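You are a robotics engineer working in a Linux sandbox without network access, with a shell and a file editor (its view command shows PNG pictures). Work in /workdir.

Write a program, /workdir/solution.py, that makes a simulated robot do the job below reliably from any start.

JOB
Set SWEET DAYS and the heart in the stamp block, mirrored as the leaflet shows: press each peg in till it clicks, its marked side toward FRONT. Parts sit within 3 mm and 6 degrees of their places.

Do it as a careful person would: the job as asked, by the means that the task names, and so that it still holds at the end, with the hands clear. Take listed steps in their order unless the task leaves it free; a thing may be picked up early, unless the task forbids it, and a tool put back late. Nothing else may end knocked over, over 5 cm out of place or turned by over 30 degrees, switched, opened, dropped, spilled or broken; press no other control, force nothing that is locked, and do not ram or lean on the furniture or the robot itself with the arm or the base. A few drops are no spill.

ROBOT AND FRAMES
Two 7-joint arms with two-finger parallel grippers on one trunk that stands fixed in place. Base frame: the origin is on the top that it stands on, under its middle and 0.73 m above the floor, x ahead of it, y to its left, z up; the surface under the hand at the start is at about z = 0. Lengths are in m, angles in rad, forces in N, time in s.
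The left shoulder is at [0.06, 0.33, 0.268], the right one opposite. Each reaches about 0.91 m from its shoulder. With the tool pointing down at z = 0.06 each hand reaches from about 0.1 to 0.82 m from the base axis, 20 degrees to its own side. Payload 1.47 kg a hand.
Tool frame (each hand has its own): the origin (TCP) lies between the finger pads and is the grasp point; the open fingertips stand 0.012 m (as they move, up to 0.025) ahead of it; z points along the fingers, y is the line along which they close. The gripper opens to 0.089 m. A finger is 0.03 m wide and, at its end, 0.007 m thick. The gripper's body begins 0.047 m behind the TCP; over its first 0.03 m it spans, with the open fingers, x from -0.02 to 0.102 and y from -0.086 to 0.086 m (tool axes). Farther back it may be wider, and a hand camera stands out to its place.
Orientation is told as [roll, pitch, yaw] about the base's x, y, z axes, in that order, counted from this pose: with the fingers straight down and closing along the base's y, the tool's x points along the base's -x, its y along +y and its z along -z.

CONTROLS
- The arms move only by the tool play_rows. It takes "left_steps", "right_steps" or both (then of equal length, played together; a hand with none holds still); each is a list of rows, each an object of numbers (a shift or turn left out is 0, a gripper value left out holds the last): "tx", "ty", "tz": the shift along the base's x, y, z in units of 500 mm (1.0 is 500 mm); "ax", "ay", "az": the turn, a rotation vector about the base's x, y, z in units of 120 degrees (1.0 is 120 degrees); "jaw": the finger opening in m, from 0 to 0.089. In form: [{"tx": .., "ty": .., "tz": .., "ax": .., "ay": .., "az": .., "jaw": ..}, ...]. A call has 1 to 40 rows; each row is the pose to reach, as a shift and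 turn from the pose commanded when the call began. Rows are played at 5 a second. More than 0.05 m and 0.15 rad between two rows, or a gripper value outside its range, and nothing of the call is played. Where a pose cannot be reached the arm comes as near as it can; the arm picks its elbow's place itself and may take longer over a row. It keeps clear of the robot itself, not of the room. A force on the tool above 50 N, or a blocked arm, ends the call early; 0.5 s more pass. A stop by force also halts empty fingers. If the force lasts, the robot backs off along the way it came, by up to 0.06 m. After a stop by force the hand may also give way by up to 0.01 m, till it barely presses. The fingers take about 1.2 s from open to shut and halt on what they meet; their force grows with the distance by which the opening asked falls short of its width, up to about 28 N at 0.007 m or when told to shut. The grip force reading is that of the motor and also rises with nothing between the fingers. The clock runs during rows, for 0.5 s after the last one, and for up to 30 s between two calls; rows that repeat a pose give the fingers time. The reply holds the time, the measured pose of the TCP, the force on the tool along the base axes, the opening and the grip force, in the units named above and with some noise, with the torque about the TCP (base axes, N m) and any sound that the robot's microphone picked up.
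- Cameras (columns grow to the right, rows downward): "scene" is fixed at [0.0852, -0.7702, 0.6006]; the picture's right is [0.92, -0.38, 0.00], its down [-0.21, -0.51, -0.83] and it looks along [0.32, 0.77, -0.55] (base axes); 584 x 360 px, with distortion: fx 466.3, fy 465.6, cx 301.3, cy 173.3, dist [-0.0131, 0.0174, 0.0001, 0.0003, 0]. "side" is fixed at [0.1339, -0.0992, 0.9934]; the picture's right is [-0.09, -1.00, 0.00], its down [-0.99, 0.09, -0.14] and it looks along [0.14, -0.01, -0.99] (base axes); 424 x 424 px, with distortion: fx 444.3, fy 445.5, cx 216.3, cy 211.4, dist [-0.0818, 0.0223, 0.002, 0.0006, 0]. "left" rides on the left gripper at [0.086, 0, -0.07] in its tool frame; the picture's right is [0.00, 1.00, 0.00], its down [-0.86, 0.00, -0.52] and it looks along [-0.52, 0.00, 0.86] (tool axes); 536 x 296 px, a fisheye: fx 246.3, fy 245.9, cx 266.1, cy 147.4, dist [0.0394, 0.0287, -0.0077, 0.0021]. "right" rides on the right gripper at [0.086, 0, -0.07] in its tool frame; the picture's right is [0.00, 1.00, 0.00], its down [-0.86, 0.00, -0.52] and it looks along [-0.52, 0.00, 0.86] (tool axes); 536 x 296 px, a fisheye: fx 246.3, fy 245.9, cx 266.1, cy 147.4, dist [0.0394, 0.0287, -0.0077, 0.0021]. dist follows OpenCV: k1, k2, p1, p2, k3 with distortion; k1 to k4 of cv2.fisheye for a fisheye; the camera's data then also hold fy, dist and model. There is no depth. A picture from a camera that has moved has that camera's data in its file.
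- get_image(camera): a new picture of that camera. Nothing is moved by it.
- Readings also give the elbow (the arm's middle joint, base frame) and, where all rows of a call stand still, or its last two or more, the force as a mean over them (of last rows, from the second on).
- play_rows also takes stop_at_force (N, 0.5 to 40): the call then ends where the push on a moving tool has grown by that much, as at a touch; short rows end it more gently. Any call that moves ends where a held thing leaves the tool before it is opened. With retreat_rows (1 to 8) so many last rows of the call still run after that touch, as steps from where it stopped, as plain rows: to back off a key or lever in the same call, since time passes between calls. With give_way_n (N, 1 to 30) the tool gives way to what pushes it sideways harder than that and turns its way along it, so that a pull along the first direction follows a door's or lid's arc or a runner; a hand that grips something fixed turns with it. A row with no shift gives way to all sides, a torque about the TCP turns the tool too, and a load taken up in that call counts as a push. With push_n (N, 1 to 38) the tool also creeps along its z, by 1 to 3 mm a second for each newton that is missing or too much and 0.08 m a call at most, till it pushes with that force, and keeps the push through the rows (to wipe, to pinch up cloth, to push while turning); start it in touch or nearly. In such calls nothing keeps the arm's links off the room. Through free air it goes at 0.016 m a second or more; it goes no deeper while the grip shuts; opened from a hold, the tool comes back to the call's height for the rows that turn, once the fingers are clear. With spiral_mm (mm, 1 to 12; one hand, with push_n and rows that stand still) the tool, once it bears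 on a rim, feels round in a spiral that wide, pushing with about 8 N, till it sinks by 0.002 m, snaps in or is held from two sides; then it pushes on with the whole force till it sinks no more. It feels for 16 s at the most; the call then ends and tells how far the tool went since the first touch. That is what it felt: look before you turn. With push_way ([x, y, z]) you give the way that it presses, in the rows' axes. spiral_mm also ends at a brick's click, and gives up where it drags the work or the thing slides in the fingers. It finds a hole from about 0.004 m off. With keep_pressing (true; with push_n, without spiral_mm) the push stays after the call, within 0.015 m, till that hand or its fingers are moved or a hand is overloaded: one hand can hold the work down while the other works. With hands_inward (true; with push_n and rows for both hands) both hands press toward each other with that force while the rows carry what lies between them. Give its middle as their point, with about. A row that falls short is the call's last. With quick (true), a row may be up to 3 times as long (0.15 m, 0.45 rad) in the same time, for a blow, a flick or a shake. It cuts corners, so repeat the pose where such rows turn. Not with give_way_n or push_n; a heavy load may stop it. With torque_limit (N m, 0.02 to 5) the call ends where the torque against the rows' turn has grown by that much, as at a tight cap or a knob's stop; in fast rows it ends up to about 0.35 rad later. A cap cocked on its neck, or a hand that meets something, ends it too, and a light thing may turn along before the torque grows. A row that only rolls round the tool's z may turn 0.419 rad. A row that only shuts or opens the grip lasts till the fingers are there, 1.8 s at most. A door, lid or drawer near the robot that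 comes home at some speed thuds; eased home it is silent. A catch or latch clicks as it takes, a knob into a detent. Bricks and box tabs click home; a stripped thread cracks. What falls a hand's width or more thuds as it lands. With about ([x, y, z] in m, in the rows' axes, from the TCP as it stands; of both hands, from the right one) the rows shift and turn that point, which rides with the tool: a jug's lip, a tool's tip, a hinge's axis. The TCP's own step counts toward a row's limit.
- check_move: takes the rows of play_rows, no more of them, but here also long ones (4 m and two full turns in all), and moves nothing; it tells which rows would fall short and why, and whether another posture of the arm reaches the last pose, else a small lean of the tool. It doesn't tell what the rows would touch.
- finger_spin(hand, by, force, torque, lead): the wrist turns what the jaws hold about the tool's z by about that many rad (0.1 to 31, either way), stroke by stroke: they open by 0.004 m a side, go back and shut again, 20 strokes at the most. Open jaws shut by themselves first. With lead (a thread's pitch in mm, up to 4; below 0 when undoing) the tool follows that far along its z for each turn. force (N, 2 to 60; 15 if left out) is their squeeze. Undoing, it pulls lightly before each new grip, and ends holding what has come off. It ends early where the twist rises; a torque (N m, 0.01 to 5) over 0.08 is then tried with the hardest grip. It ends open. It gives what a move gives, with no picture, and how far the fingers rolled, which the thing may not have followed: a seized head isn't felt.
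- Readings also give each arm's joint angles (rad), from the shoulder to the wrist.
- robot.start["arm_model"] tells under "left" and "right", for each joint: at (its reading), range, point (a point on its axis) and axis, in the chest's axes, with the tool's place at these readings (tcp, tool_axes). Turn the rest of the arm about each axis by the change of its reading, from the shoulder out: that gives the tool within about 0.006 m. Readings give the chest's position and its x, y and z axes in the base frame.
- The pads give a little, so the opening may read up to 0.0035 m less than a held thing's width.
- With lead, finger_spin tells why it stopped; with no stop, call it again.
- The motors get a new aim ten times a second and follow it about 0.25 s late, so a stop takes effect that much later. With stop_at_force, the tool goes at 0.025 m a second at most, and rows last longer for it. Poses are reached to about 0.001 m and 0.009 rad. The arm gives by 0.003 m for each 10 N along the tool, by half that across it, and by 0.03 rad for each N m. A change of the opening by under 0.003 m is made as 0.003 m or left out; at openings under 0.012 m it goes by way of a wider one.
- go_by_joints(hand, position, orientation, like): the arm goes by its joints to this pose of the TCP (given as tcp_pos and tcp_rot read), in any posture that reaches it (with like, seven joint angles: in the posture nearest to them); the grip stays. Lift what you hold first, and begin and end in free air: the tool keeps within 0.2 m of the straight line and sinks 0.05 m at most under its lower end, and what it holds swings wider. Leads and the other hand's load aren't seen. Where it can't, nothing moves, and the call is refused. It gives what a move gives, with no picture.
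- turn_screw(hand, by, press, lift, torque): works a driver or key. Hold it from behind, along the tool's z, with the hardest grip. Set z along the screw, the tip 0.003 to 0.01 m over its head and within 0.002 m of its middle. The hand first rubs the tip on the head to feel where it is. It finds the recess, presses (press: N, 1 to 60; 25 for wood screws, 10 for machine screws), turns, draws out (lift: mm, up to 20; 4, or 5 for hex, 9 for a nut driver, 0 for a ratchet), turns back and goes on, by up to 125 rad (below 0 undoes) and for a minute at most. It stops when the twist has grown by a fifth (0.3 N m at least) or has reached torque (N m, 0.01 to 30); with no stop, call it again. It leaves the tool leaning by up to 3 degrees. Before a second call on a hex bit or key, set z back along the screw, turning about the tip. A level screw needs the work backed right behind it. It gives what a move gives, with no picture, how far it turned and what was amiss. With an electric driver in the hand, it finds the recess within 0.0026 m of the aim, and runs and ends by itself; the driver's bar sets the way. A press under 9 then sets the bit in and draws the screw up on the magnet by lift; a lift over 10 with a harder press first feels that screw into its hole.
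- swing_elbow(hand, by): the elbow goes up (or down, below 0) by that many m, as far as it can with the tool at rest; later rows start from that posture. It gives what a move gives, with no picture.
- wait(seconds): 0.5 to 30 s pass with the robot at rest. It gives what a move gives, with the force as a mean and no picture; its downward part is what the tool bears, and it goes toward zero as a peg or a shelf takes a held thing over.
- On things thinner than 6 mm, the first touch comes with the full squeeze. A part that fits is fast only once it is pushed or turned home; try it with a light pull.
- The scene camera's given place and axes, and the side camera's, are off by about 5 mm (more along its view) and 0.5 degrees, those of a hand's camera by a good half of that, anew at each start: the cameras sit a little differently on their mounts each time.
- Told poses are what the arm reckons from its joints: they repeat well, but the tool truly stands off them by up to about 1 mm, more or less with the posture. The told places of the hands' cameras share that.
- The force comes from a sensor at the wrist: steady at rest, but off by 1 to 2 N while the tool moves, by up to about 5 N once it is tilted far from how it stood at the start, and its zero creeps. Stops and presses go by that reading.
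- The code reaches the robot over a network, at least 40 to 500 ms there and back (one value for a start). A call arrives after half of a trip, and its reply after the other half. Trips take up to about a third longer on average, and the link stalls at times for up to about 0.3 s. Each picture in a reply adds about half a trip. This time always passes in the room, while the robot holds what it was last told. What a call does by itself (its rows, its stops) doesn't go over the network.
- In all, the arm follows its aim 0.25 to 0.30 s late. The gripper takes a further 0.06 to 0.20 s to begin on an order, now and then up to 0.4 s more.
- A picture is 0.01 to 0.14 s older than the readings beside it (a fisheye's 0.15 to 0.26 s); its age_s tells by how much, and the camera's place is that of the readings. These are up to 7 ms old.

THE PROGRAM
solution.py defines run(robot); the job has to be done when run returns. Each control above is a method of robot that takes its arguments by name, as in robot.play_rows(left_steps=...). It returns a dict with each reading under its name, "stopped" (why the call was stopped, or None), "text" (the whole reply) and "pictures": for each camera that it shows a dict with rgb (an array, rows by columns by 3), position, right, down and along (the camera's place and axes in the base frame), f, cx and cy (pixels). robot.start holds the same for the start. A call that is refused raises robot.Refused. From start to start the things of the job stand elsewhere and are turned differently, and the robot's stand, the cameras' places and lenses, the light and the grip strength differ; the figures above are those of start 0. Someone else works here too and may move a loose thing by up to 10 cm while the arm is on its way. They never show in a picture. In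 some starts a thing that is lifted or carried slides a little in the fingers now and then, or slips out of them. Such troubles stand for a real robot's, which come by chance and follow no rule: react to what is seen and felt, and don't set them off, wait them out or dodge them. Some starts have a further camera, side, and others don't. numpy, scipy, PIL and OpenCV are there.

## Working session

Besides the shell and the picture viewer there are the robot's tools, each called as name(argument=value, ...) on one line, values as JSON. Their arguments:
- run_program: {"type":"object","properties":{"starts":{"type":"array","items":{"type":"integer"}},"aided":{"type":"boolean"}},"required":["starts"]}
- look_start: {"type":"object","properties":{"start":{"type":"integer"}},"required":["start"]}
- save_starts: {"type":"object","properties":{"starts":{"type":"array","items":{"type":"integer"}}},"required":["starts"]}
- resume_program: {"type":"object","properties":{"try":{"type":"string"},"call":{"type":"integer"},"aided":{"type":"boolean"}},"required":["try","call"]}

Start 0 reads:
t: 0.0
left_tcp_pos: [0.3782, 0.1017, 0.3222]
left_tcp_rot: [0.0, 0.0, 0.002]
left_wrist_force: [0.0, 0.0, 0.0]
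left_wrist_torque: [0.0, 0.0, 0.0]
left_width: 0.0889
left_grip_force: 0.1
left_joint angles: [0.864, -0.304, -0.206, 2.073, -0.063, 1.365, -2.461]
left_elbow: [0.0431, 0.366, 0.5629]
right_tcp_pos: [0.3233, -0.2216, 0.3636]
right_tcp_rot: [0.0, 0.0, 0.0]
right_wrist_force: [0.0, 0.0, 0.0]
right_wrist_torque: [0.0, 0.0, 0.0]
right_width: 0.0889
right_grip_force: 0.0
right_joint angles: [1.072, -0.738, -0.424, 2.206, -0.281, 1.627, -2.409]
right_elbow: [0.0018, -0.4829, 0.5169]
chest position: [0.0, -0.0001, 0.2679]
chest axes: [[1.0, 0.0004, 0.0], [-0.0004, 1.0, 0.0], [0.0, 0.0, 1.0]]
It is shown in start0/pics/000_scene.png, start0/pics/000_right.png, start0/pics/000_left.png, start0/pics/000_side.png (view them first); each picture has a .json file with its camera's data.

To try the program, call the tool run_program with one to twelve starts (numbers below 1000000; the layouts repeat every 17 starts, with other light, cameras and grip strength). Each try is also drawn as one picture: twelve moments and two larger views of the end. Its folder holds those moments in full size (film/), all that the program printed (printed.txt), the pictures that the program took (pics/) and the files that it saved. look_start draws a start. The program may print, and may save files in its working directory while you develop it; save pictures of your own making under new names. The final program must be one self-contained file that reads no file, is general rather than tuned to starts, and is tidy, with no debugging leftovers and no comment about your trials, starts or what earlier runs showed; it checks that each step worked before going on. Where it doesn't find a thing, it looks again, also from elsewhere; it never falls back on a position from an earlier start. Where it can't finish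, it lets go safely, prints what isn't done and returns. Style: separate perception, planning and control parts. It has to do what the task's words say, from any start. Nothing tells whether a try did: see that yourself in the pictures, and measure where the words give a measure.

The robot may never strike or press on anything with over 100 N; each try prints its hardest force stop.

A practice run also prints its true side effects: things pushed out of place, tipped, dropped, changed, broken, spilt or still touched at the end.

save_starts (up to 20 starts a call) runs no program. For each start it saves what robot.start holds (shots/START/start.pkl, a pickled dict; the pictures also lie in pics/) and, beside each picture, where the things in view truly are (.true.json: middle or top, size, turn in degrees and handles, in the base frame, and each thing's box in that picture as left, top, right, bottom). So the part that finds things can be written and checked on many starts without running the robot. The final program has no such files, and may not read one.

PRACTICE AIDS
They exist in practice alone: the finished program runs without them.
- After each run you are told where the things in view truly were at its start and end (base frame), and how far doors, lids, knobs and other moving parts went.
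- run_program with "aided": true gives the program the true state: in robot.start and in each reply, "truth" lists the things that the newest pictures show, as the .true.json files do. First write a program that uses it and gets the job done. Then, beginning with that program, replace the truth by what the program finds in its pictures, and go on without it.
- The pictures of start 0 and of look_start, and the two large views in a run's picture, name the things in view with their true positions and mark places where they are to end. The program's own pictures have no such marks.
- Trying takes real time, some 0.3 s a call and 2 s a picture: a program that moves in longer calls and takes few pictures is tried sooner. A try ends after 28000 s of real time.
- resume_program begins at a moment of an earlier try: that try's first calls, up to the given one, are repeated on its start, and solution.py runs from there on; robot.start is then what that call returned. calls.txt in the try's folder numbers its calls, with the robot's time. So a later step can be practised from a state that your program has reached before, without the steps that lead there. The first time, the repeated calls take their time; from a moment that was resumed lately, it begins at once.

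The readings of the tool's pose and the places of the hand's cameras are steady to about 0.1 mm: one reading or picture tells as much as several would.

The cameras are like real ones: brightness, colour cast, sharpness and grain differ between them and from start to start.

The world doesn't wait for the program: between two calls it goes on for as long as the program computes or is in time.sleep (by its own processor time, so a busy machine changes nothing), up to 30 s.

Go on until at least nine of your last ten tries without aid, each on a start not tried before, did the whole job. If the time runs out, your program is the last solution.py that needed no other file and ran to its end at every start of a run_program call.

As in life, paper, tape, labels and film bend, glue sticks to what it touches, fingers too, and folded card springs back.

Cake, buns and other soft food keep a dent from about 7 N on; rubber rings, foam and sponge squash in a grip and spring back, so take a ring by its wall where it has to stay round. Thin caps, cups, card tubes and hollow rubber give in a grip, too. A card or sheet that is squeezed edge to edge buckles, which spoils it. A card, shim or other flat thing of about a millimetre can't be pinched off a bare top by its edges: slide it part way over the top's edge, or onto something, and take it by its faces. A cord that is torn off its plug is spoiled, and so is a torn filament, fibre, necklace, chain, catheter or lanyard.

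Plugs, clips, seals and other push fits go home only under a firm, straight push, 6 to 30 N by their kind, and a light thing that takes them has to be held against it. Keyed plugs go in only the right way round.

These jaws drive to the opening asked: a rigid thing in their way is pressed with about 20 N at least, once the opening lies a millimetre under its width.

```bash
cd /workdir; ls -laR . | head -60; cat start0/pics/*.json
```

```text
.:
total 16
drwxr-xr-x  4 agent agent 4096 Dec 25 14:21 .
drwxr-xr-x 22 root  root  4096 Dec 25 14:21 ..
drwxr-xr-x  2 agent agent 4096 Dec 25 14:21 pics
drwxr-xr-x  3 agent agent 4096 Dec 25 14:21 start0

./pics:
total 8
drwxr-xr-x 2 agent agent 4096 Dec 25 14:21 .
drwxr-xr-x 4 agent agent 4096 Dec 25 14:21 ..

./start0:
total 12
drwxr-xr-x 3 agent agent 4096 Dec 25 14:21 .
drwxr-xr-x 4 agent agent 4096 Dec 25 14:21 ..
drwxr-xr-x 2 agent agent 4096 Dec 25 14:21 pics

./start0/pics:
total 1088
drwxr-xr-x 2 agent agent   4096 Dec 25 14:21 .
drwxr-xr-x 3 agent agent   4096 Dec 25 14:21 ..
-rw-r--r-- 1 agent agent    269 Jan  1  1970 000_left.json
-rw-r--r-- 1 agent agent 232273 Jan  1  1970 000_left.png
-rw-r--r-- 1 agent agent    270 Jan  1  1970 000_right.json
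-rw-r--r-- 1 agent agent 235111 Jan  1  1970 000_right.png
-rw-r--r-- 1 agent agent    277 Jan  1  1970 000_scene.json
-rw-r--r-- 1 agent agent 358953 Jan  1  1970 000_scene.png
-rw-r--r-- 1 agent agent    276 Jan  1  1970 000_side.json
-rw-r--r-- 1 agent agent 256369 Jan  1  1970 000_side.png
{"position": [0.2922, 0.1013, 0.3918], "right": [0.0002, 1.0, -0.0002], "down": [0.855, -0.0002, 0.5186], "along": [0.5186, -0.0002, -0.855], "f": 246.3, "cx": 266.1, "cy": 147.4, "fy": 245.9, "dist": [0.0394, 0.0287, -0.0077, 0.0021], "model": "fisheye", "age_s": 0.2}{"position": [0.2379, -0.221, 0.4333], "right": [0.0002, 1.0, -0.0002], "down": [0.8556, -0.0, 0.5177], "along": [0.5177, -0.0003, -0.8556], "f": 246.3, "cx": 266.1, "cy": 147.4, "fy": 245.9, "dist": [0.0394, 0.0287, -0.0077, 0.0021], "model": "fisheye", "age_s": 0.187}{"position": [0.0852, -0.7702, 0.6006], "right": [0.9245, -0.3811, 0.0], "down": [-0.2113, -0.5126, -0.8322], "along": [0.3172, 0.7694, -0.5545], "f": 466.3, "cx": 301.3, "cy": 173.3, "fy": 465.6, "dist": [-0.0131, 0.0174, 0.0001, 0.0003, 0], "model": "radial", "age_s": 0.082}{"position": [0.1339, -0.0992, 0.9934], "right": [-0.0878, -0.9961, 0.0], "down": [-0.9868, 0.0869, -0.1366], "along": [0.1361, -0.012, -0.9906], "f": 444.3, "cx": 216.3, "cy": 211.4, "fy": 445.5, "dist": [-0.0818, 0.0223, 0.002, 0.0006, 0], "model": "radial", "age_s": 0.099}
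```

View /workdir/start0/pics/000_scene.png

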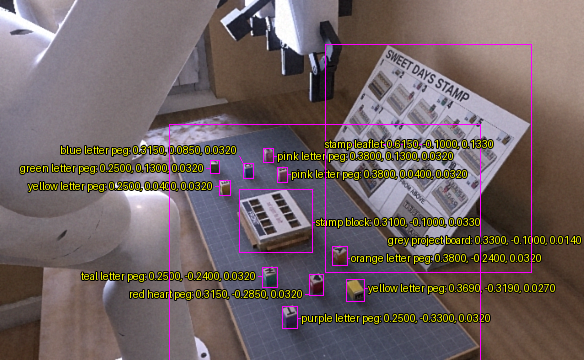

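View /workdir/start0/pics/000_right.png

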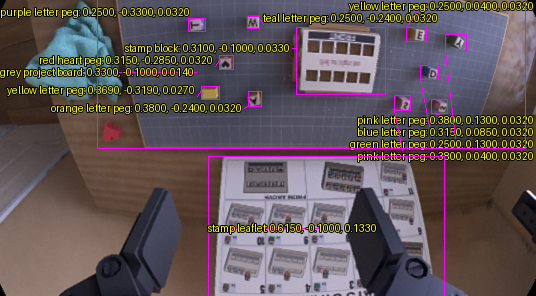

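View /workdir/start0/pics/000_left.png

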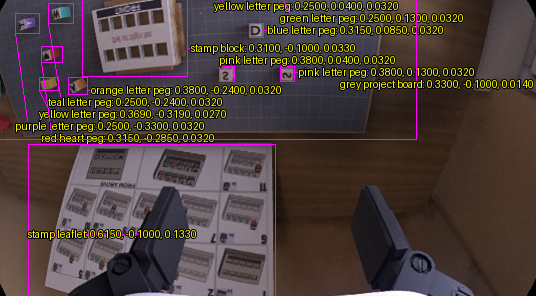

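View /workdir/start0/pics/000_side.png

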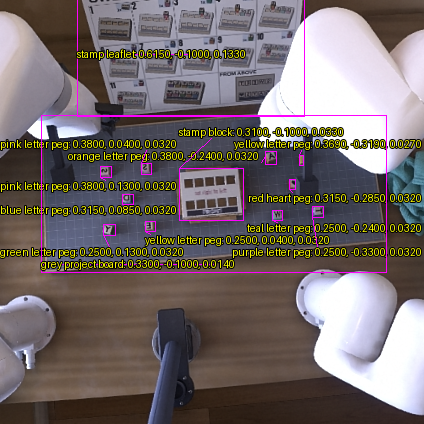

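save_starts(starts=[0,1,2,3,4,5,6,7,8,9,10,11,12,13,14,15,16])

```text
shots/0: start.pkl, pics/000_scene.true.json, pics/000_right.true.json, pics/000_left.true.json, pics/000_side.true.json
shots/1: start.pkl, pics/000_scene.true.json, pics/000_right.true.json, pics/000_left.true.json, pics/000_side.true.json
shots/2: start.pkl, pics/000_scene.true.json, pics/000_right.true.json, pics/000_left.true.json, pics/000_side.true.json
shots/3: start.pkl, pics/000_scene.true.json, pics/000_right.true.json, pics/000_left.true.json, pics/000_side.true.json
shots/4: start.pkl, pics/000_scene.true.json, pics/000_right.true.json, pics/000_left.true.json, pics/000_side.true.json
shots/5: start.pkl, pics/000_scene.true.json, pics/000_right.true.json, pics/000_left.true.json, pics/000_side.true.json
shots/6: start.pkl, pics/000_scene.true.json, pics/000_right.true.json, pics/000_left.true.json, pics/000_side.true.json
shots/7: start.pkl, pics/000_scene.true.json, pics/000_right.true.json, pics/000_left.true.json, pics/000_side.true.json
shots/8: start.pkl, pics/000_scene.true.json, pics/000_right.true.json, pics/000_left.true.json, pics/000_side.true.json
shots/9: start.pkl, pics/000_scene.true.json, pics/000_right.true.json, pics/000_left.true.json, pics/000_side.true.json
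shots/10: start.pkl, pics/000_scene.true.json, pics/000_right.true.json, pics/000_left.true.json, pics/000_side.true.json
shots/11: start.pkl, pics/000_scene.true.json, pics/000_right.true.json, pics/000_left.true.json, pics/000_side.true.json
shots/12: start.pkl, pics/000_scene.true.json, pics/000_right.true.json, pics/000_left.true.json, pics/000_side.true.json
shots/13: start.pkl, pics/000_scene.true.json, pics/000_right.true.json, pics/000_left.true.json, pics/000_side.true.json
shots/14: start.pkl, pics/000_scene.true.json, pics/000_right.true.json, pics/000_left.true.json, pics/000_side.true.json
shots/15: start.pkl, pics/000_scene.true.json, pics/000_right.true.json, pics/000_left.true.json, pics/000_side.true.json
shots/16: start.pkl, pics/000_scene.true.json, pics/000_right.true.json, pics/000_left.true.json, pics/000_side.true.json
```

```bash
cd /workdir; nproc; free -g; python3 -c "import cv2, numpy, scipy, PIL; print(cv2.__version__, numpy.__version__, scipy.__version__, PIL.__version__)"; python3 --version; pip list 2>/dev/null; fc-list | head -30
```

```text
2
               total        used        free      shared  buff/cache   available
Mem:               3           0           3           0           0           3
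Swap:              0           0           0
4.12.0 2.3.5 1.16.1 12.3.0
Python 3.13.15bash: fc-list: command not found
```

```bash
cd /workdir; python3 -c "
import json,glob
for s in range(17):
    T={}
    for c in ['scene','side','left','right']:
        try: d=json.load(open(f'shots/{s}/pics/000_{c}.true.json'))
        except: continue
        for t in d['things']: T[(t['name'],tuple(t['centre']))]=t
    print('---',s)
    for k,t in sorted(T.items()): print('  ',t['name'],t['centre'],t['size'] if 'peg' not in t['name'] else '',t['yaw'],t['tilt'], t['foot_top_z'],[x for x in t if x not in ('name','centre','size','yaw','tilt','foot_top_z','box')])
"; python3 -c "
from PIL import Image
for c in ['scene','side','left','right']:
    im=Image.open(f'/workdir/shots/0/pics/000_{c}.png'); im.resize((im.width*3,im.height*3),Image.LANCZOS).save(f'/tmp/{c}0.png')
"
```

```text
--- 0
   blue letter peg [0.315, 0.085, 0.032]  -90.0 0 [0.018, 0.045] []
   green letter peg [0.25, 0.13, 0.032]  -110.0 0 [0.018, 0.045] []
   grey project board [0.33, -0.1, 0.014] [0.76, 0.32, 0.028] -90.0 0 [0.0, 0.028] []
   orange letter peg [0.38, -0.24, 0.032]  -75.0 0 [0.018, 0.045] []
   pink letter peg [0.38, 0.04, 0.032]  -90.0 0 [0.018, 0.045] []
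   pink letter peg [0.38, 0.13, 0.032]  0.0 0 [0.018, 0.045] []
   purple letter peg [0.25, -0.33, 0.032]  -180.0 0 [0.018, 0.045] []
   red heart peg [0.315, -0.285, 0.032]  -90.0 0 [0.018, 0.045] []
   stamp block [0.31, -0.1, 0.033] [0.132, 0.104, 0.029] -90.0 0 [0.018, 0.047] []
   stamp leaflet [0.615, -0.1, 0.133] [0.42, 0.193, 0.265] -90.0 0 [0.0, 0.265] []
   teal letter peg [0.25, -0.24, 0.032]  -90.0 0 [0.018, 0.045] []
   yellow letter peg [0.25, 0.04, 0.032]  -90.0 0 [0.018, 0.045] []
   yellow letter peg [0.369, -0.319, 0.027]  -92.0 90 [0.018, 0.036] []
--- 1
   blue letter peg [0.346, 0.235, 0.027]  -162.0 90 [0.018, 0.036] []
   green letter peg [0.3, 0.28, 0.032]  -110.0 0 [0.018, 0.045] []
   grey project board [0.38, 0.05, 0.014] [0.76, 0.32, 0.028] -90.0 0 [0.0, 0.028] []
   orange letter peg [0.43, -0.09, 0.032]  -75.0 0 [0.018, 0.045] []
   pink letter peg [0.418, 0.204, 0.027]  -175.0 90 [0.018, 0.036] []
   pink letter peg [0.43, 0.28, 0.032]  0.0 0 [0.018, 0.045] []
   purple letter peg [0.3, -0.18, 0.032]  -180.0 0 [0.018, 0.045] []
   red heart peg [0.35, -0.118, 0.027]  -58.0 90 [0.018, 0.036] []
   stamp block [0.36, 0.05, 0.033] [0.132, 0.104, 0.029] -90.0 0 [0.018, 0.047] []
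   stamp leaflet [0.66, 0.031, 0.133] [0.42, 0.193, 0.265] -89.0 0 [0.0, 0.265] []
   teal letter peg [0.3, -0.09, 0.032]  -90.0 0 [0.018, 0.045] []
   yellow letter peg [0.301, 0.21, 0.027]  -159.0 90 [0.018, 0.036] []
   yellow letter peg [0.43, -0.18, 0.032]  90.0 0 [0.018, 0.045] []
--- 2
   blue letter peg [0.365, 0.185, 0.032]  -90.0 0 [0.018, 0.045] []
   green letter peg [0.3, 0.23, 0.032]  -110.0 0 [0.018, 0.045] []
   grey project board [0.38, 0.0, 0.014] [0.76, 0.32, 0.028] -90.0 0 [0.0, 0.028] []
   orange letter peg [0.43, -0.14, 0.032]  -75.0 0 [0.018, 0.045] []
   pink letter peg [0.42, 0.225, 0.027]  98.0 90 [0.018, 0.036] []
   pink letter peg [0.43, 0.14, 0.032]  -90.0 0 [0.018, 0.045] []
   purple letter peg [0.3, -0.23, 0.032]  -180.0 0 [0.018, 0.045] []
   red heart peg [0.365, -0.185, 0.032]  -90.0 0 [0.018, 0.045] []
   stamp block [0.36, 0.0, 0.033] [0.132, 0.104, 0.029] -90.0 0 [0.018, 0.047] []
   stamp leaflet [0.665, 0.0, 0.133] [0.42, 0.193, 0.265] -90.0 0 [0.0, 0.265] []
   teal letter peg [0.3, -0.14, 0.032]  -90.0 0 [0.018, 0.045] []
   yellow letter peg [0.294, 0.124, 0.027]  -152.0 90 [0.018, 0.036] []
   yellow letter peg [0.43, -0.23, 0.032]  90.0 0 [0.018, 0.045] []
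--- 3
   blue letter peg [0.365, 0.285, 0.032]  -90.0 0 [0.018, 0.045] []
   green letter peg [0.312, 0.34, 0.027]  88.0 90 [0.018, 0.036] []
   grey project board [0.38, 0.1, 0.014] [0.76, 0.32, 0.028] -90.0 0 [0.0, 0.028] []
   orange letter peg [0.43, -0.04, 0.032]  -75.0 0 [0.018, 0.045] []
   pink letter peg [0.413, 0.331, 0.027]  108.0 90 [0.018, 0.036] []
   pink letter peg [0.416, 0.236, 0.027]  31.0 90 [0.018, 0.036] []
   purple letter peg [0.3, -0.13, 0.032]  -180.0 0 [0.018, 0.045] []
   red heart peg [0.365, -0.085, 0.032]  -90.0 0 [0.018, 0.045] []
   stamp block [0.36, 0.1, 0.033] [0.132, 0.104, 0.029] -90.0 0 [0.018, 0.047] []
   stamp leaflet [0.662, 0.084, 0.133] [0.42, 0.193, 0.265] -89.0 0 [0.0, 0.265] []
   teal letter peg [0.3, -0.04, 0.032]  -90.0 0 [0.018, 0.045] []
   yellow letter peg [0.3, 0.24, 0.032]  -90.0 0 [0.018, 0.045] []
   yellow letter peg [0.43, -0.13, 0.032]  90.0 0 [0.018, 0.045] []
--- 4
   blue letter peg [0.378, 0.191, 0.027]  119.0 90 [0.018, 0.036] []
   green letter peg [0.315, 0.222, 0.027]  112.0 90 [0.018, 0.036] []
   grey project board [0.38, 0.0, 0.014] [0.76, 0.32, 0.028] -90.0 0 [0.0, 0.028] []
   orange letter peg [0.43, -0.14, 0.032]  -75.0 0 [0.018, 0.045] []
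   pink letter peg [0.447, 0.132, 0.027]  23.0 90 [0.018, 0.036] []
   pink letter peg [0.447, 0.23, 0.027]  61.0 90 [0.018, 0.036] []
   purple letter peg [0.3, -0.23, 0.032]  -180.0 0 [0.018, 0.045] []
   red heart peg [0.375, -0.177, 0.027]  2.0 90 [0.018, 0.036] []
   stamp block [0.36, 0.0, 0.033] [0.132, 0.104, 0.029] -90.0 0 [0.018, 0.047] []
   stamp leaflet [0.666, -0.051, 0.133] [0.42, 0.193, 0.265] -90.0 0 [0.0, 0.265] []
   teal letter peg [0.304, -0.128, 0.027]  -158.0 90 [0.018, 0.036] []
   yellow letter peg [0.3, 0.14, 0.032]  -90.0 0 [0.018, 0.045] []
   yellow letter peg [0.43, -0.23, 0.032]  90.0 0 [0.018, 0.045] []
--- 5
   blue letter peg [0.365, 0.285, 0.032]  -90.0 0 [0.018, 0.045] []
   green letter peg [0.3, 0.33, 0.032]  -110.0 0 [0.018, 0.045] []
   grey project board [0.38, 0.1, 0.014] [0.76, 0.32, 0.028] -90.0 0 [0.0, 0.028] []
   orange letter peg [0.43, -0.04, 0.032]  -75.0 0 [0.018, 0.045] []
   pink letter peg [0.41, 0.232, 0.027]  -163.0 90 [0.018, 0.036] []
   pink letter peg [0.43, 0.33, 0.032]  0.0 0 [0.018, 0.045] []
   purple letter peg [0.3, -0.13, 0.032]  180.0 0 [0.018, 0.045] []
   red heart peg [0.359, -0.067, 0.027]  -96.0 90 [0.018, 0.036] []
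   stamp block [0.36, 0.1, 0.033] [0.132, 0.104, 0.029] -90.0 0 [0.018, 0.047] []
   stamp leaflet [0.657, 0.091, 0.133] [0.42, 0.193, 0.265] -89.0 0 [0.0, 0.265] []
   teal letter peg [0.296, -0.05, 0.027]  -88.0 90 [0.018, 0.036] []
   yellow letter peg [0.3, 0.24, 0.032]  -90.0 0 [0.018, 0.045] []
   yellow letter peg [0.43, -0.13, 0.032]  90.0 0 [0.018, 0.045] []
--- 6
   blue letter peg [0.311, 0.105, 0.027]  -98.0 90 [0.018, 0.036] []
   green letter peg [0.25, 0.13, 0.032]  -110.0 0 [0.018, 0.045] []
   grey project board [0.33, -0.1, 0.014] [0.76, 0.32, 0.028] -90.0 0 [0.0, 0.028] []
   orange letter peg [0.38, -0.24, 0.032]  -75.0 0 [0.018, 0.045] []
   pink letter peg [0.38, 0.04, 0.032]  -90.0 0 [0.018, 0.045] []
   pink letter peg [0.38, 0.13, 0.032]  0.0 0 [0.018, 0.045] []
   purple letter peg [0.237, -0.34, 0.027]  -34.0 90 [0.018, 0.036] []
   red heart peg [0.315, -0.285, 0.032]  -90.0 0 [0.018, 0.045] []
   stamp block [0.31, -0.1, 0.033] [0.132, 0.104, 0.029] -90.0 0 [0.018, 0.047] []
   stamp leaflet [0.612, -0.149, 0.133] [0.42, 0.193, 0.265] -88.0 0 [0.0, 0.265] []
   teal letter peg [0.25, -0.24, 0.032]  -90.0 0 [0.018, 0.045] []Traceback (most recent call last):
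  File "<string>", line 10, in <module>
    for k,t in sorted(T.items()): print('  ',t['name'],t['centre'],t['size'] if 'peg' not in t['name'] else '',t['yaw'],t['tilt'], t['foot_top_z'],[x for x in t if x not in ('name','centre','size','yaw','tilt','foot_top_z','box')])
                                                                   ~^^^^^^^^
KeyError: 'size'
```

View /tmp/scene0.png

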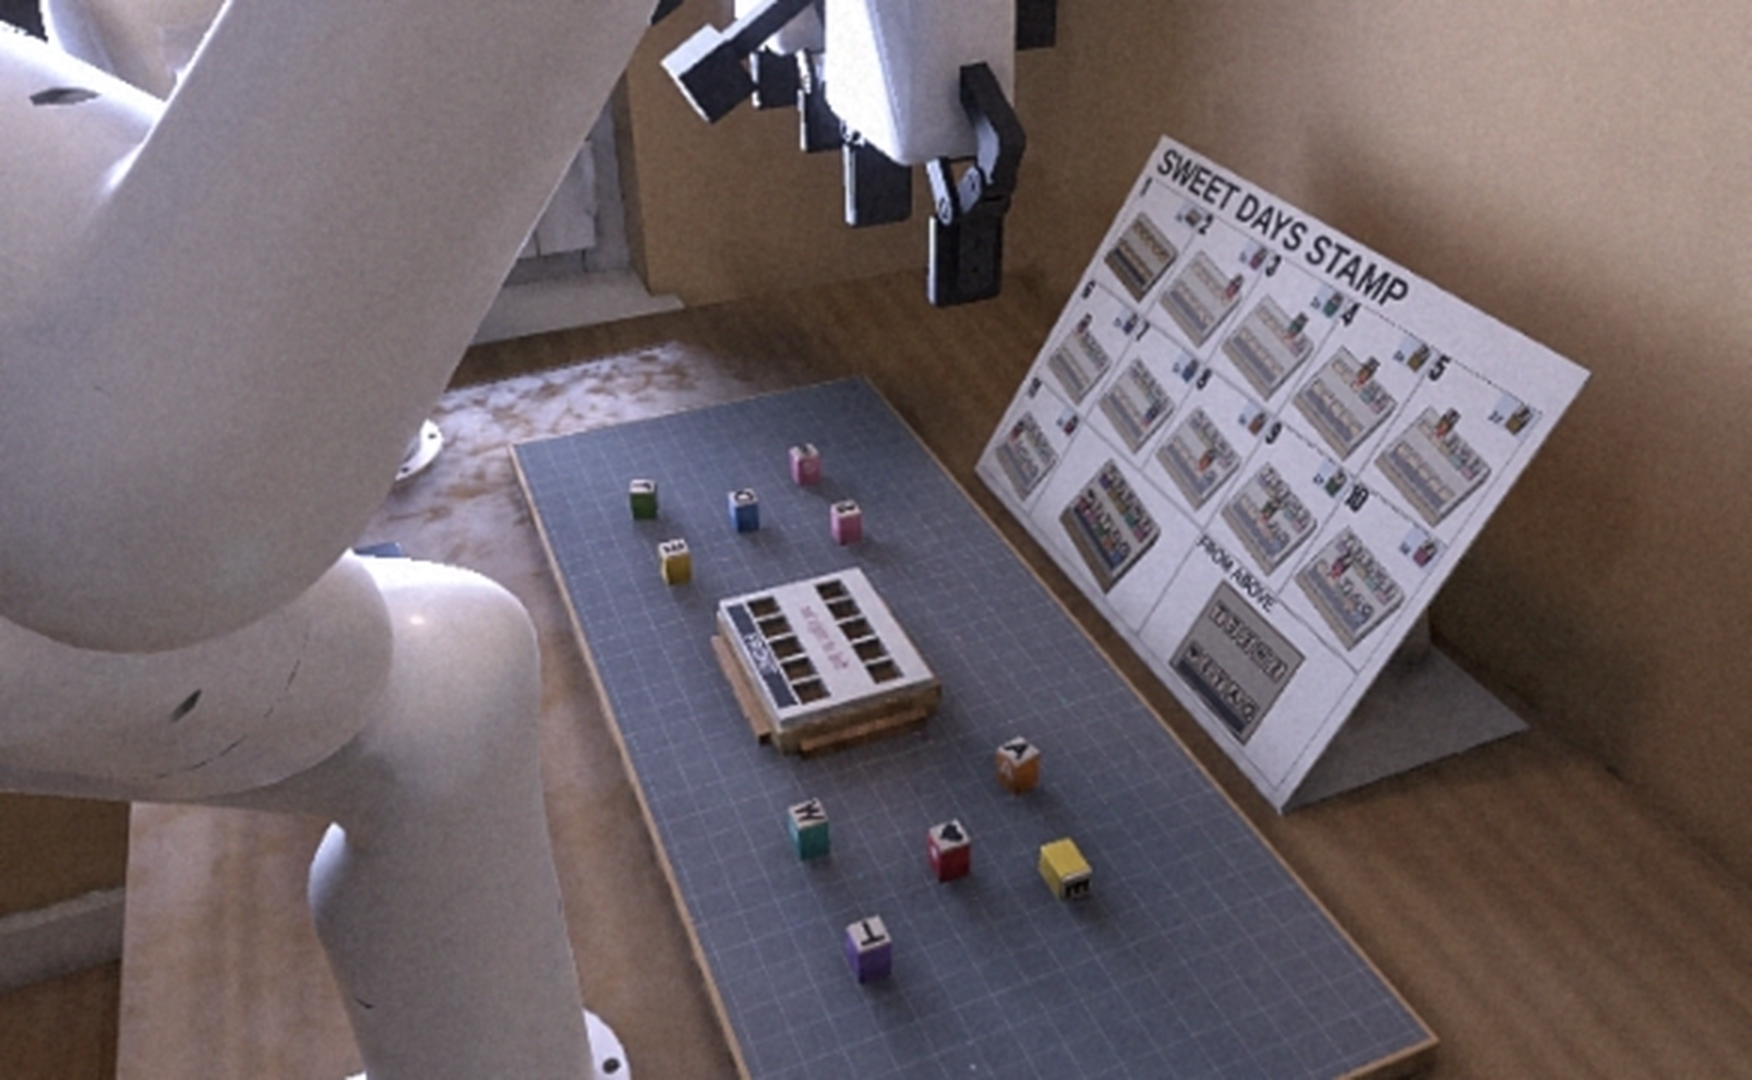

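View /tmp/right0.png

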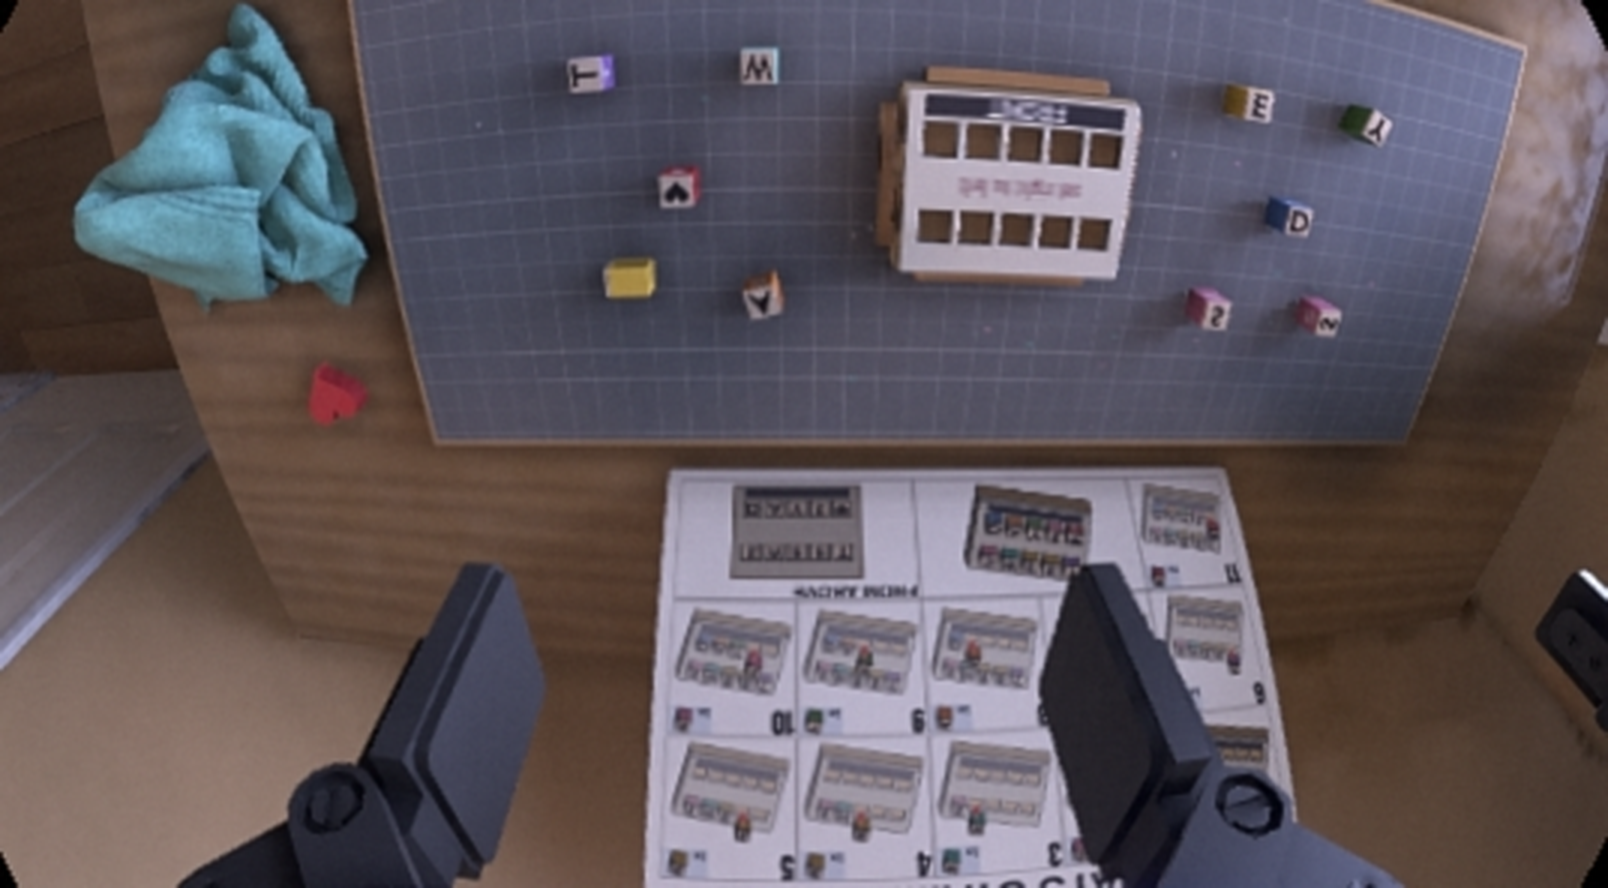

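```bash
cd /workdir; python3 -c "
import json,glob,pickle
for s in range(6,17):
    T={}
    for c in ['scene','side','left','right']:
        try: d=json.load(open(f'shots/{s}/pics/000_{c}.true.json'))
        except: continue
        for t in d['things']: T[(t['name'],tuple(t.get('centre',[])))]=t
    d=pickle.load(open(f'shots/{s}/start.pkl','rb'))
    print('---',s,d['left_tcp_pos'],d['right_tcp_pos'],d['chest position'],list(d['pictures']))
    for k,t in sorted(T.items()):
        if 'size' not in t: print('   ',t); continue
        print('  ',t['name'],t['centre'],t['size'] if 'peg' not in t['name'] else '',t['yaw'],t['tilt'], t['foot_top_z'])
"; python3 -c "
from PIL import Image
for c in ['scene','right']:
    ims=[Image.open(f'/workdir/shots/{s}/pics/000_{c}.png') for s in range(17)]
    w,h=ims[0].size
    for k in range(2):
        M=Image.new('RGB',(w*3,h*3))
        for i,im in enumerate(ims[k*9:k*9+9]): M.paste(im,((i%3)*w,(i//3)*h))
        M.save(f'/tmp/{c}_m{k}.png')
"
```

```text
--- 6 [0.3168, 0.0476, 0.3687] [0.3678, -0.2807, 0.3385] [-0.0002, -0.0, 0.2678] ['scene', 'right', 'left', 'side']
   blue letter peg [0.311, 0.105, 0.027]  -98.0 90 [0.018, 0.036]
   green letter peg [0.25, 0.13, 0.032]  -110.0 0 [0.018, 0.045]
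   grey project board [0.33, -0.1, 0.014] [0.76, 0.32, 0.028] -90.0 0 [0.0, 0.028]
   orange letter peg [0.38, -0.24, 0.032]  -75.0 0 [0.018, 0.045]
   pink letter peg [0.38, 0.04, 0.032]  -90.0 0 [0.018, 0.045]
   pink letter peg [0.38, 0.13, 0.032]  0.0 0 [0.018, 0.045]
   purple letter peg [0.237, -0.34, 0.027]  -34.0 90 [0.018, 0.036]
   red heart peg [0.315, -0.285, 0.032]  -90.0 0 [0.018, 0.045]
   stamp block [0.31, -0.1, 0.033] [0.132, 0.104, 0.029] -90.0 0 [0.018, 0.047]
   stamp leaflet [0.612, -0.149, 0.133] [0.42, 0.193, 0.265] -88.0 0 [0.0, 0.265]
   teal letter peg [0.25, -0.24, 0.032]  -90.0 0 [0.018, 0.045]
    {'name': 'teal t-shirt', 'centre': [0.288, -0.6, 0.033], 'corners': [[0.176, -0.564, 0.012], [0.271, -0.679, 0.07], [0.383, -0.659, 0.004], [0.353, -0.501, 0.011]], 'top_z': 0.104, 'own_corners': [[0.209, -0.547, 0.002], [0.385, -0.526, 0.005], [0.355, -0.595, 0.001], [0.267, -0.603, 0.001]], 'lies_open': 0.18, 'neck': [0.353, -0.617, 0.002], 'box': [23, -47, 158, 94]}
   wooden heart [0.449, -0.56, 0.009] [0.045, 0.04, 0.018] -75.0 0 [0.0, 0.018]
   yellow letter peg [0.25, 0.055, 0.027]  -4.0 90 [0.018, 0.036]
   yellow letter peg [0.38, -0.33, 0.032]  90.0 0 [0.018, 0.045]
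--- 7 [0.3527, 0.1701, 0.3481] [0.4264, -0.1805, 0.3056] [0.0001, -0.0, 0.2681] ['scene', 'right', 'left', 'side']
   blue letter peg [0.365, 0.185, 0.032]  -90.0 0 [0.018, 0.045]
   green letter peg [0.3, 0.23, 0.032]  -110.0 0 [0.018, 0.045]
   grey project board [0.38, 0.0, 0.014] [0.76, 0.32, 0.028] -90.0 0 [0.0, 0.028]
   orange letter peg [0.43, -0.14, 0.032]  -75.0 0 [0.018, 0.045]
   pink letter peg [0.43, 0.14, 0.032]  -90.0 0 [0.018, 0.045]
   pink letter peg [0.446, 0.226, 0.027]  -41.0 90 [0.018, 0.036]
   purple letter peg [0.3, -0.23, 0.032]  -180.0 0 [0.018, 0.045]
   red heart peg [0.365, -0.185, 0.032]  -90.0 0 [0.018, 0.045]
   stamp block [0.36, 0.0, 0.033] [0.132, 0.104, 0.029] -90.0 0 [0.018, 0.047]
   stamp leaflet [0.657, -0.021, 0.133] [0.42, 0.193, 0.265] -89.0 0 [0.0, 0.265]
   teal letter peg [0.3, -0.14, 0.032]  -90.0 0 [0.018, 0.045]
    {'name': 'teal t-shirt', 'centre': [0.338, -0.5, 0.033], 'corners': [[0.226, -0.464, 0.012], [0.321, -0.579, 0.07], [0.433, -0.559, 0.004], [0.403, -0.401, 0.011]], 'top_z': 0.104, 'own_corners': [[0.259, -0.447, 0.002], [0.434, -0.426, 0.005], [0.405, -0.495, 0.001], [0.317, -0.503, 0.001]], 'lies_open': 0.18, 'neck': [0.402, -0.517, 0.002], 'box': [1, -58, 150, 98]}
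   wooden heart [0.499, -0.46, 0.009] [0.045, 0.04, 0.018] -75.0 0 [0.0, 0.018]
   yellow letter peg [0.31, 0.154, 0.027]  -17.0 90 [0.018, 0.036]
   yellow letter peg [0.447, -0.217, 0.027]  91.0 90 [0.018, 0.036]
--- 8 [0.357, 0.1632, 0.3507] [0.4212, -0.1898, 0.2814] [-0.0001, -0.0002, 0.2681] ['scene', 'right', 'left', 'side']
   blue letter peg [0.347, 0.141, 0.027]  150.0 90 [0.018, 0.036]
   green letter peg [0.3, 0.18, 0.032]  -110.0 0 [0.018, 0.045]
   grey project board [0.38, -0.05, 0.014] [0.76, 0.32, 0.028] -90.0 0 [0.0, 0.028]
   orange letter peg [0.43, -0.19, 0.032]  -75.0 0 [0.018, 0.045]
   pink letter peg [0.43, 0.18, 0.032]  0.0 0 [0.018, 0.045]
   pink letter peg [0.449, 0.093, 0.027]  112.0 90 [0.018, 0.036]
   purple letter peg [0.3, -0.28, 0.032]  -180.0 0 [0.018, 0.045]
   red heart peg [0.365, -0.235, 0.032]  -90.0 0 [0.018, 0.045]
   stamp block [0.36, -0.05, 0.033] [0.132, 0.104, 0.029] -90.0 0 [0.018, 0.047]
   stamp leaflet [0.665, -0.05, 0.133] [0.42, 0.193, 0.265] -90.0 0 [0.0, 0.265]
   teal letter peg [0.3, -0.19, 0.032]  -90.0 0 [0.018, 0.045]
    {'name': 'teal t-shirt', 'centre': [0.338, -0.55, 0.033], 'corners': [[0.226, -0.514, 0.012], [0.321, -0.629, 0.07], [0.433, -0.609, 0.004], [0.403, -0.451, 0.011]], 'top_z': 0.104, 'own_corners': [[0.259, -0.497, 0.002], [0.435, -0.476, 0.005], [0.405, -0.545, 0.001], [0.317, -0.553, 0.001]], 'lies_open': 0.18, 'neck': [0.402, -0.567, 0.002], 'box': [-27, -56, 124, 108]}
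   wooden heart [0.499, -0.51, 0.009] [0.045, 0.04, 0.018] -75.0 0 [0.0, 0.018]
   yellow letter peg [0.3, 0.09, 0.032]  -90.0 0 [0.018, 0.045]
   yellow letter peg [0.43, -0.28, 0.032]  90.0 0 [0.018, 0.045]
--- 9 [0.426, 0.1792, 0.2893] [0.3635, -0.1457, 0.3088] [-0.0, 0.0001, 0.268] ['scene', 'right', 'left', 'side']
   blue letter peg [0.365, 0.185, 0.032]  -90.0 0 [0.018, 0.045]
   green letter peg [0.3, 0.23, 0.032]  -110.0 0 [0.018, 0.045]
   grey project board [0.38, 0.0, 0.014] [0.76, 0.32, 0.028] -90.0 0 [0.0, 0.028]
   orange letter peg [0.43, -0.14, 0.032]  -75.0 0 [0.018, 0.045]
   pink letter peg [0.43, 0.14, 0.032]  -90.0 0 [0.018, 0.045]
   pink letter peg [0.43, 0.23, 0.032]  0.0 0 [0.018, 0.045]
   purple letter peg [0.312, -0.223, 0.027]  69.0 90 [0.018, 0.036]
   red heart peg [0.349, -0.2, 0.027]  -123.0 90 [0.018, 0.036]
   stamp block [0.36, 0.0, 0.033] [0.132, 0.104, 0.029] -90.0 0 [0.018, 0.047]
   stamp leaflet [0.658, -0.014, 0.133] [0.42, 0.193, 0.265] -90.0 0 [0.0, 0.265]
   teal letter peg [0.3, -0.14, 0.032]  -90.0 0 [0.018, 0.045]
    {'name': 'teal t-shirt', 'centre': [0.338, -0.5, 0.033], 'corners': [[0.226, -0.464, 0.012], [0.321, -0.579, 0.07], [0.432, -0.559, 0.004], [0.403, -0.401, 0.011]], 'top_z': 0.104, 'own_corners': [[0.259, -0.447, 0.002], [0.434, -0.427, 0.005], [0.405, -0.495, 0.001], [0.316, -0.503, 0.001]], 'lies_open': 0.18, 'neck': [0.402, -0.517, 0.002], 'box': [4, -13, 132, 123]}
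   yellow letter peg [0.3, 0.14, 0.032]  -90.0 0 [0.018, 0.045]
   yellow letter peg [0.413, -0.23, 0.027]  -121.0 90 [0.018, 0.036]
--- 10 [0.4455, 0.1258, 0.2697] [0.4168, -0.2006, 0.2834] [0.0001, -0.0, 0.2679] ['scene', 'right', 'left', 'side']
   blue letter peg [0.315, 0.135, 0.032]  -90.0 0 [0.018, 0.045]
   green letter peg [0.25, 0.18, 0.032]  -110.0 0 [0.018, 0.045]
   grey project board [0.33, -0.05, 0.014] [0.76, 0.32, 0.028] -90.0 0 [0.0, 0.028]
   orange letter peg [0.38, -0.19, 0.032]  -75.0 0 [0.018, 0.045]
   pink letter peg [0.38, 0.09, 0.032]  -90.0 0 [0.018, 0.045]
   pink letter peg [0.397, 0.167, 0.027]  -28.0 90 [0.018, 0.036]
   purple letter peg [0.265, -0.271, 0.027]  179.0 90 [0.018, 0.036]
   red heart peg [0.315, -0.221, 0.027]  -73.0 90 [0.018, 0.036]
   stamp block [0.31, -0.05, 0.033] [0.132, 0.104, 0.029] -90.0 0 [0.018, 0.047]
   stamp leaflet [0.611, -0.032, 0.133] [0.42, 0.193, 0.265] -90.0 0 [0.0, 0.265]
   teal letter peg [0.25, -0.19, 0.032]  -90.0 0 [0.018, 0.045]
    {'name': 'teal t-shirt', 'centre': [0.288, -0.55, 0.033], 'corners': [[0.176, -0.514, 0.012], [0.271, -0.629, 0.07], [0.383, -0.609, 0.004], [0.353, -0.451, 0.011]], 'top_z': 0.104, 'own_corners': [[0.209, -0.497, 0.002], [0.385, -0.476, 0.005], [0.355, -0.545, 0.001], [0.267, -0.553, 0.001]], 'lies_open': 0.18, 'neck': [0.352, -0.567, 0.002], 'box': [-31, -87, 133, 90]}
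   wooden heart [0.449, -0.51, 0.009] [0.045, 0.04, 0.018] -75.0 0 [0.0, 0.018]
   yellow letter peg [0.25, 0.09, 0.032]  -90.0 0 [0.018, 0.045]
   yellow letter peg [0.38, -0.28, 0.032]  90.0 0 [0.018, 0.045]
--- 11 [0.3507, 0.1747, 0.3517] [0.3753, -0.112, 0.3222] [0.0, -0.0, 0.2682] ['scene', 'right', 'left', 'side']
   blue letter peg [0.315, 0.185, 0.032]  -90.0 0 [0.018, 0.045]
   green letter peg [0.25, 0.23, 0.032]  -110.0 0 [0.018, 0.045]
   grey project board [0.33, 0.0, 0.014] [0.76, 0.32, 0.028] -90.0 0 [0.0, 0.028]
   orange letter peg [0.38, -0.14, 0.032]  -75.0 0 [0.018, 0.045]
   pink letter peg [0.38, 0.14, 0.032]  -90.0 0 [0.018, 0.045]
   pink letter peg [0.38, 0.23, 0.032]  0.0 0 [0.018, 0.045]
   purple letter peg [0.239, -0.217, 0.027]  -167.0 90 [0.018, 0.036]
   red heart peg [0.331, -0.198, 0.027]  -47.0 90 [0.018, 0.036]
   stamp block [0.31, 0.0, 0.033] [0.132, 0.104, 0.029] -90.0 0 [0.018, 0.047]
   stamp leaflet [0.614, -0.008, 0.133] [0.42, 0.193, 0.265] -89.0 0 [0.0, 0.265]
   teal letter peg [0.25, -0.14, 0.032]  -90.0 0 [0.018, 0.045]
   yellow letter peg [0.25, 0.14, 0.032]  -90.0 0 [0.018, 0.045]
   yellow letter peg [0.38, -0.23, 0.032]  90.0 0 [0.018, 0.045]
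--- 12 [0.4402, 0.2677, 0.3047] [0.4273, -0.1784, 0.2844] [0.0, 0.0, 0.2681] ['scene', 'right', 'left', 'side']
   blue letter peg [0.365, 0.185, 0.032]  -90.0 0 [0.018, 0.045]
   green letter peg [0.3, 0.23, 0.032]  -110.0 0 [0.018, 0.045]
   grey project board [0.38, 0.0, 0.014] [0.76, 0.32, 0.028] -90.0 0 [0.0, 0.028]
   orange letter peg [0.43, -0.14, 0.032]  -75.0 0 [0.018, 0.045]
   pink letter peg [0.426, 0.147, 0.027]  -21.0 90 [0.018, 0.036]
   pink letter peg [0.43, 0.23, 0.032]  0.0 0 [0.018, 0.045]
   purple letter peg [0.3, -0.23, 0.032]  -180.0 0 [0.018, 0.045]
   red heart peg [0.365, -0.203, 0.027]  160.0 90 [0.018, 0.036]
   stamp block [0.36, 0.0, 0.033] [0.132, 0.104, 0.029] -90.0 0 [0.018, 0.047]
   stamp leaflet [0.666, 0.019, 0.133] [0.42, 0.193, 0.265] -91.0 0 [0.0, 0.265]
   teal letter peg [0.3, -0.14, 0.032]  -90.0 0 [0.018, 0.045]
    {'name': 'teal t-shirt', 'centre': [0.338, -0.5, 0.033], 'corners': [[0.226, -0.464, 0.012], [0.321, -0.579, 0.07], [0.433, -0.559, 0.004], [0.403, -0.401, 0.011]], 'top_z': 0.104, 'own_corners': [[0.259, -0.447, 0.002], [0.434, -0.426, 0.005], [0.405, -0.495, 0.001], [0.317, -0.503, 0.001]], 'lies_open': 0.18, 'neck': [0.402, -0.517, 0.002], 'box': [-12, -62, 143, 102]}
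   wooden heart [0.499, -0.46, 0.009] [0.045, 0.04, 0.018] -75.0 0 [0.0, 0.018]
   yellow letter peg [0.319, 0.157, 0.027]  129.0 90 [0.018, 0.036]
   yellow letter peg [0.43, -0.23, 0.032]  90.0 0 [0.018, 0.045]
--- 13 [0.3597, 0.1545, 0.3655] [0.4012, -0.2312, 0.3184] [-0.0001, 0.0, 0.2682] ['scene', 'right', 'left', 'side']
   blue letter peg [0.315, 0.135, 0.032]  -90.0 0 [0.018, 0.045]
   green letter peg [0.25, 0.18, 0.032]  -110.0 0 [0.018, 0.045]
   grey project board [0.33, -0.05, 0.014] [0.76, 0.32, 0.028] -90.0 0 [0.0, 0.028]
   orange letter peg [0.38, -0.19, 0.032]  -75.0 0 [0.018, 0.045]
   pink letter peg [0.367, 0.164, 0.027]  16.0 90 [0.018, 0.036]
   pink letter peg [0.38, 0.09, 0.032]  -90.0 0 [0.018, 0.045]
   purple letter peg [0.25, -0.28, 0.032]  -180.0 0 [0.018, 0.045]
   red heart peg [0.329, -0.223, 0.027]  -122.0 90 [0.018, 0.036]
   stamp block [0.31, -0.05, 0.033] [0.132, 0.104, 0.029] -90.0 0 [0.018, 0.047]
   stamp leaflet [0.609, -0.02, 0.133] [0.42, 0.193, 0.265] -90.0 0 [0.0, 0.265]
   teal letter peg [0.25, -0.19, 0.032]  -90.0 0 [0.018, 0.045]
    {'name': 'teal t-shirt', 'centre': [0.288, -0.55, 0.033], 'corners': [[0.176, -0.514, 0.012], [0.271, -0.629, 0.07], [0.383, -0.609, 0.004], [0.353, -0.451, 0.011]], 'top_z': 0.104, 'own_corners': [[0.209, -0.497, 0.002], [0.385, -0.476, 0.005], [0.355, -0.545, 0.001], [0.267, -0.553, 0.001]], 'lies_open': 0.18, 'neck': [0.352, -0.567, 0.002], 'box': [2, -74, 154, 85]}
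   wooden heart [0.449, -0.51, 0.009] [0.045, 0.04, 0.018] -75.0 0 [0.0, 0.018]
   yellow letter peg [0.25, 0.09, 0.032]  -90.0 0 [0.018, 0.045]
   yellow letter peg [0.38, -0.28, 0.032]  90.0 0 [0.018, 0.045]
--- 14 [0.3821, 0.3572, 0.3092] [0.4622, 0.0239, 0.3132] [0.0001, 0.0002, 0.2682] ['scene', 'right', 'left', 'side']
   blue letter peg [0.315, 0.285, 0.032]  -90.0 0 [0.018, 0.045]
   green letter peg [0.25, 0.33, 0.032]  -110.0 0 [0.018, 0.045]
   grey project board [0.33, 0.1, 0.014] [0.76, 0.32, 0.028] -90.0 0 [0.0, 0.028]
   orange letter peg [0.385, -0.059, 0.027]  -161.0 90 [0.018, 0.036]
   pink letter peg [0.38, 0.24, 0.032]  -90.0 0 [0.018, 0.045]
   pink letter peg [0.38, 0.33, 0.032]  0.0 0 [0.018, 0.045]
   purple letter peg [0.25, -0.13, 0.032]  180.0 0 [0.018, 0.045]
   red heart peg [0.299, -0.091, 0.027]  39.0 90 [0.018, 0.036]
   stamp block [0.31, 0.1, 0.033] [0.132, 0.104, 0.029] -90.0 0 [0.018, 0.047]
   stamp leaflet [0.606, 0.071, 0.133] [0.42, 0.193, 0.265] -89.0 0 [0.0, 0.265]
   teal letter peg [0.25, -0.04, 0.032]  -90.0 0 [0.018, 0.045]
   yellow letter peg [0.25, 0.24, 0.032]  -90.0 0 [0.018, 0.045]
   yellow letter peg [0.38, -0.13, 0.032]  90.0 0 [0.018, 0.045]
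--- 15 [0.443, 0.4634, 0.2828] [0.4622, -0.0271, 0.3181] [-0.0001, -0.0, 0.2681] ['scene', 'right', 'left', 'side']
   blue letter peg [0.374, 0.292, 0.027]  -65.0 90 [0.018, 0.036]
   green letter peg [0.303, 0.346, 0.027]  143.0 90 [0.018, 0.036]
   grey project board [0.38, 0.1, 0.014] [0.76, 0.32, 0.028] -90.0 0 [0.0, 0.028]
   orange letter peg [0.43, -0.04, 0.032]  -75.0 0 [0.018, 0.045]
   pink letter peg [0.43, 0.33, 0.032]  0.0 0 [0.018, 0.045]
   pink letter peg [0.436, 0.259, 0.027]  42.0 90 [0.018, 0.036]
   purple letter peg [0.3, -0.13, 0.032]  -180.0 0 [0.018, 0.045]
   red heart peg [0.365, -0.085, 0.032]  -90.0 0 [0.018, 0.045]
   stamp block [0.36, 0.1, 0.033] [0.132, 0.104, 0.029] -90.0 0 [0.018, 0.047]
   stamp leaflet [0.66, 0.093, 0.133] [0.42, 0.193, 0.265] -88.0 0 [0.0, 0.265]
   teal letter peg [0.301, -0.059, 0.027]  76.0 90 [0.018, 0.036]
   yellow letter peg [0.286, 0.256, 0.027]  82.0 90 [0.018, 0.036]
   yellow letter peg [0.43, -0.13, 0.032]  90.0 0 [0.018, 0.045]
--- 16 [0.3481, 0.1793, 0.3558] [0.3553, -0.1651, 0.336] [-0.0, 0.0002, 0.268] ['scene', 'right', 'left', 'side']
   blue letter peg [0.333, 0.176, 0.027]  103.0 90 [0.018, 0.036]
   green letter peg [0.25, 0.23, 0.032]  -110.0 0 [0.018, 0.045]
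   grey project board [0.33, 0.0, 0.014] [0.76, 0.32, 0.028] -90.0 0 [0.0, 0.028]
   orange letter peg [0.38, -0.14, 0.032]  -75.0 0 [0.018, 0.045]
   pink letter peg [0.378, 0.211, 0.027]  -95.0 90 [0.018, 0.036]
   pink letter peg [0.38, 0.14, 0.032]  -90.0 0 [0.018, 0.045]
   purple letter peg [0.25, -0.23, 0.032]  -180.0 0 [0.018, 0.045]
   red heart peg [0.315, -0.185, 0.032]  -90.0 0 [0.018, 0.045]
   stamp block [0.31, 0.0, 0.033] [0.132, 0.104, 0.029] -90.0 0 [0.018, 0.047]
   stamp leaflet [0.615, -0.064, 0.133] [0.42, 0.193, 0.265] -89.0 0 [0.0, 0.265]
   teal letter peg [0.25, -0.14, 0.032]  -90.0 0 [0.018, 0.045]
   yellow letter peg [0.25, 0.14, 0.032]  -90.0 0 [0.018, 0.045]
   yellow letter peg [0.38, -0.23, 0.032]  90.0 0 [0.018, 0.045]
```

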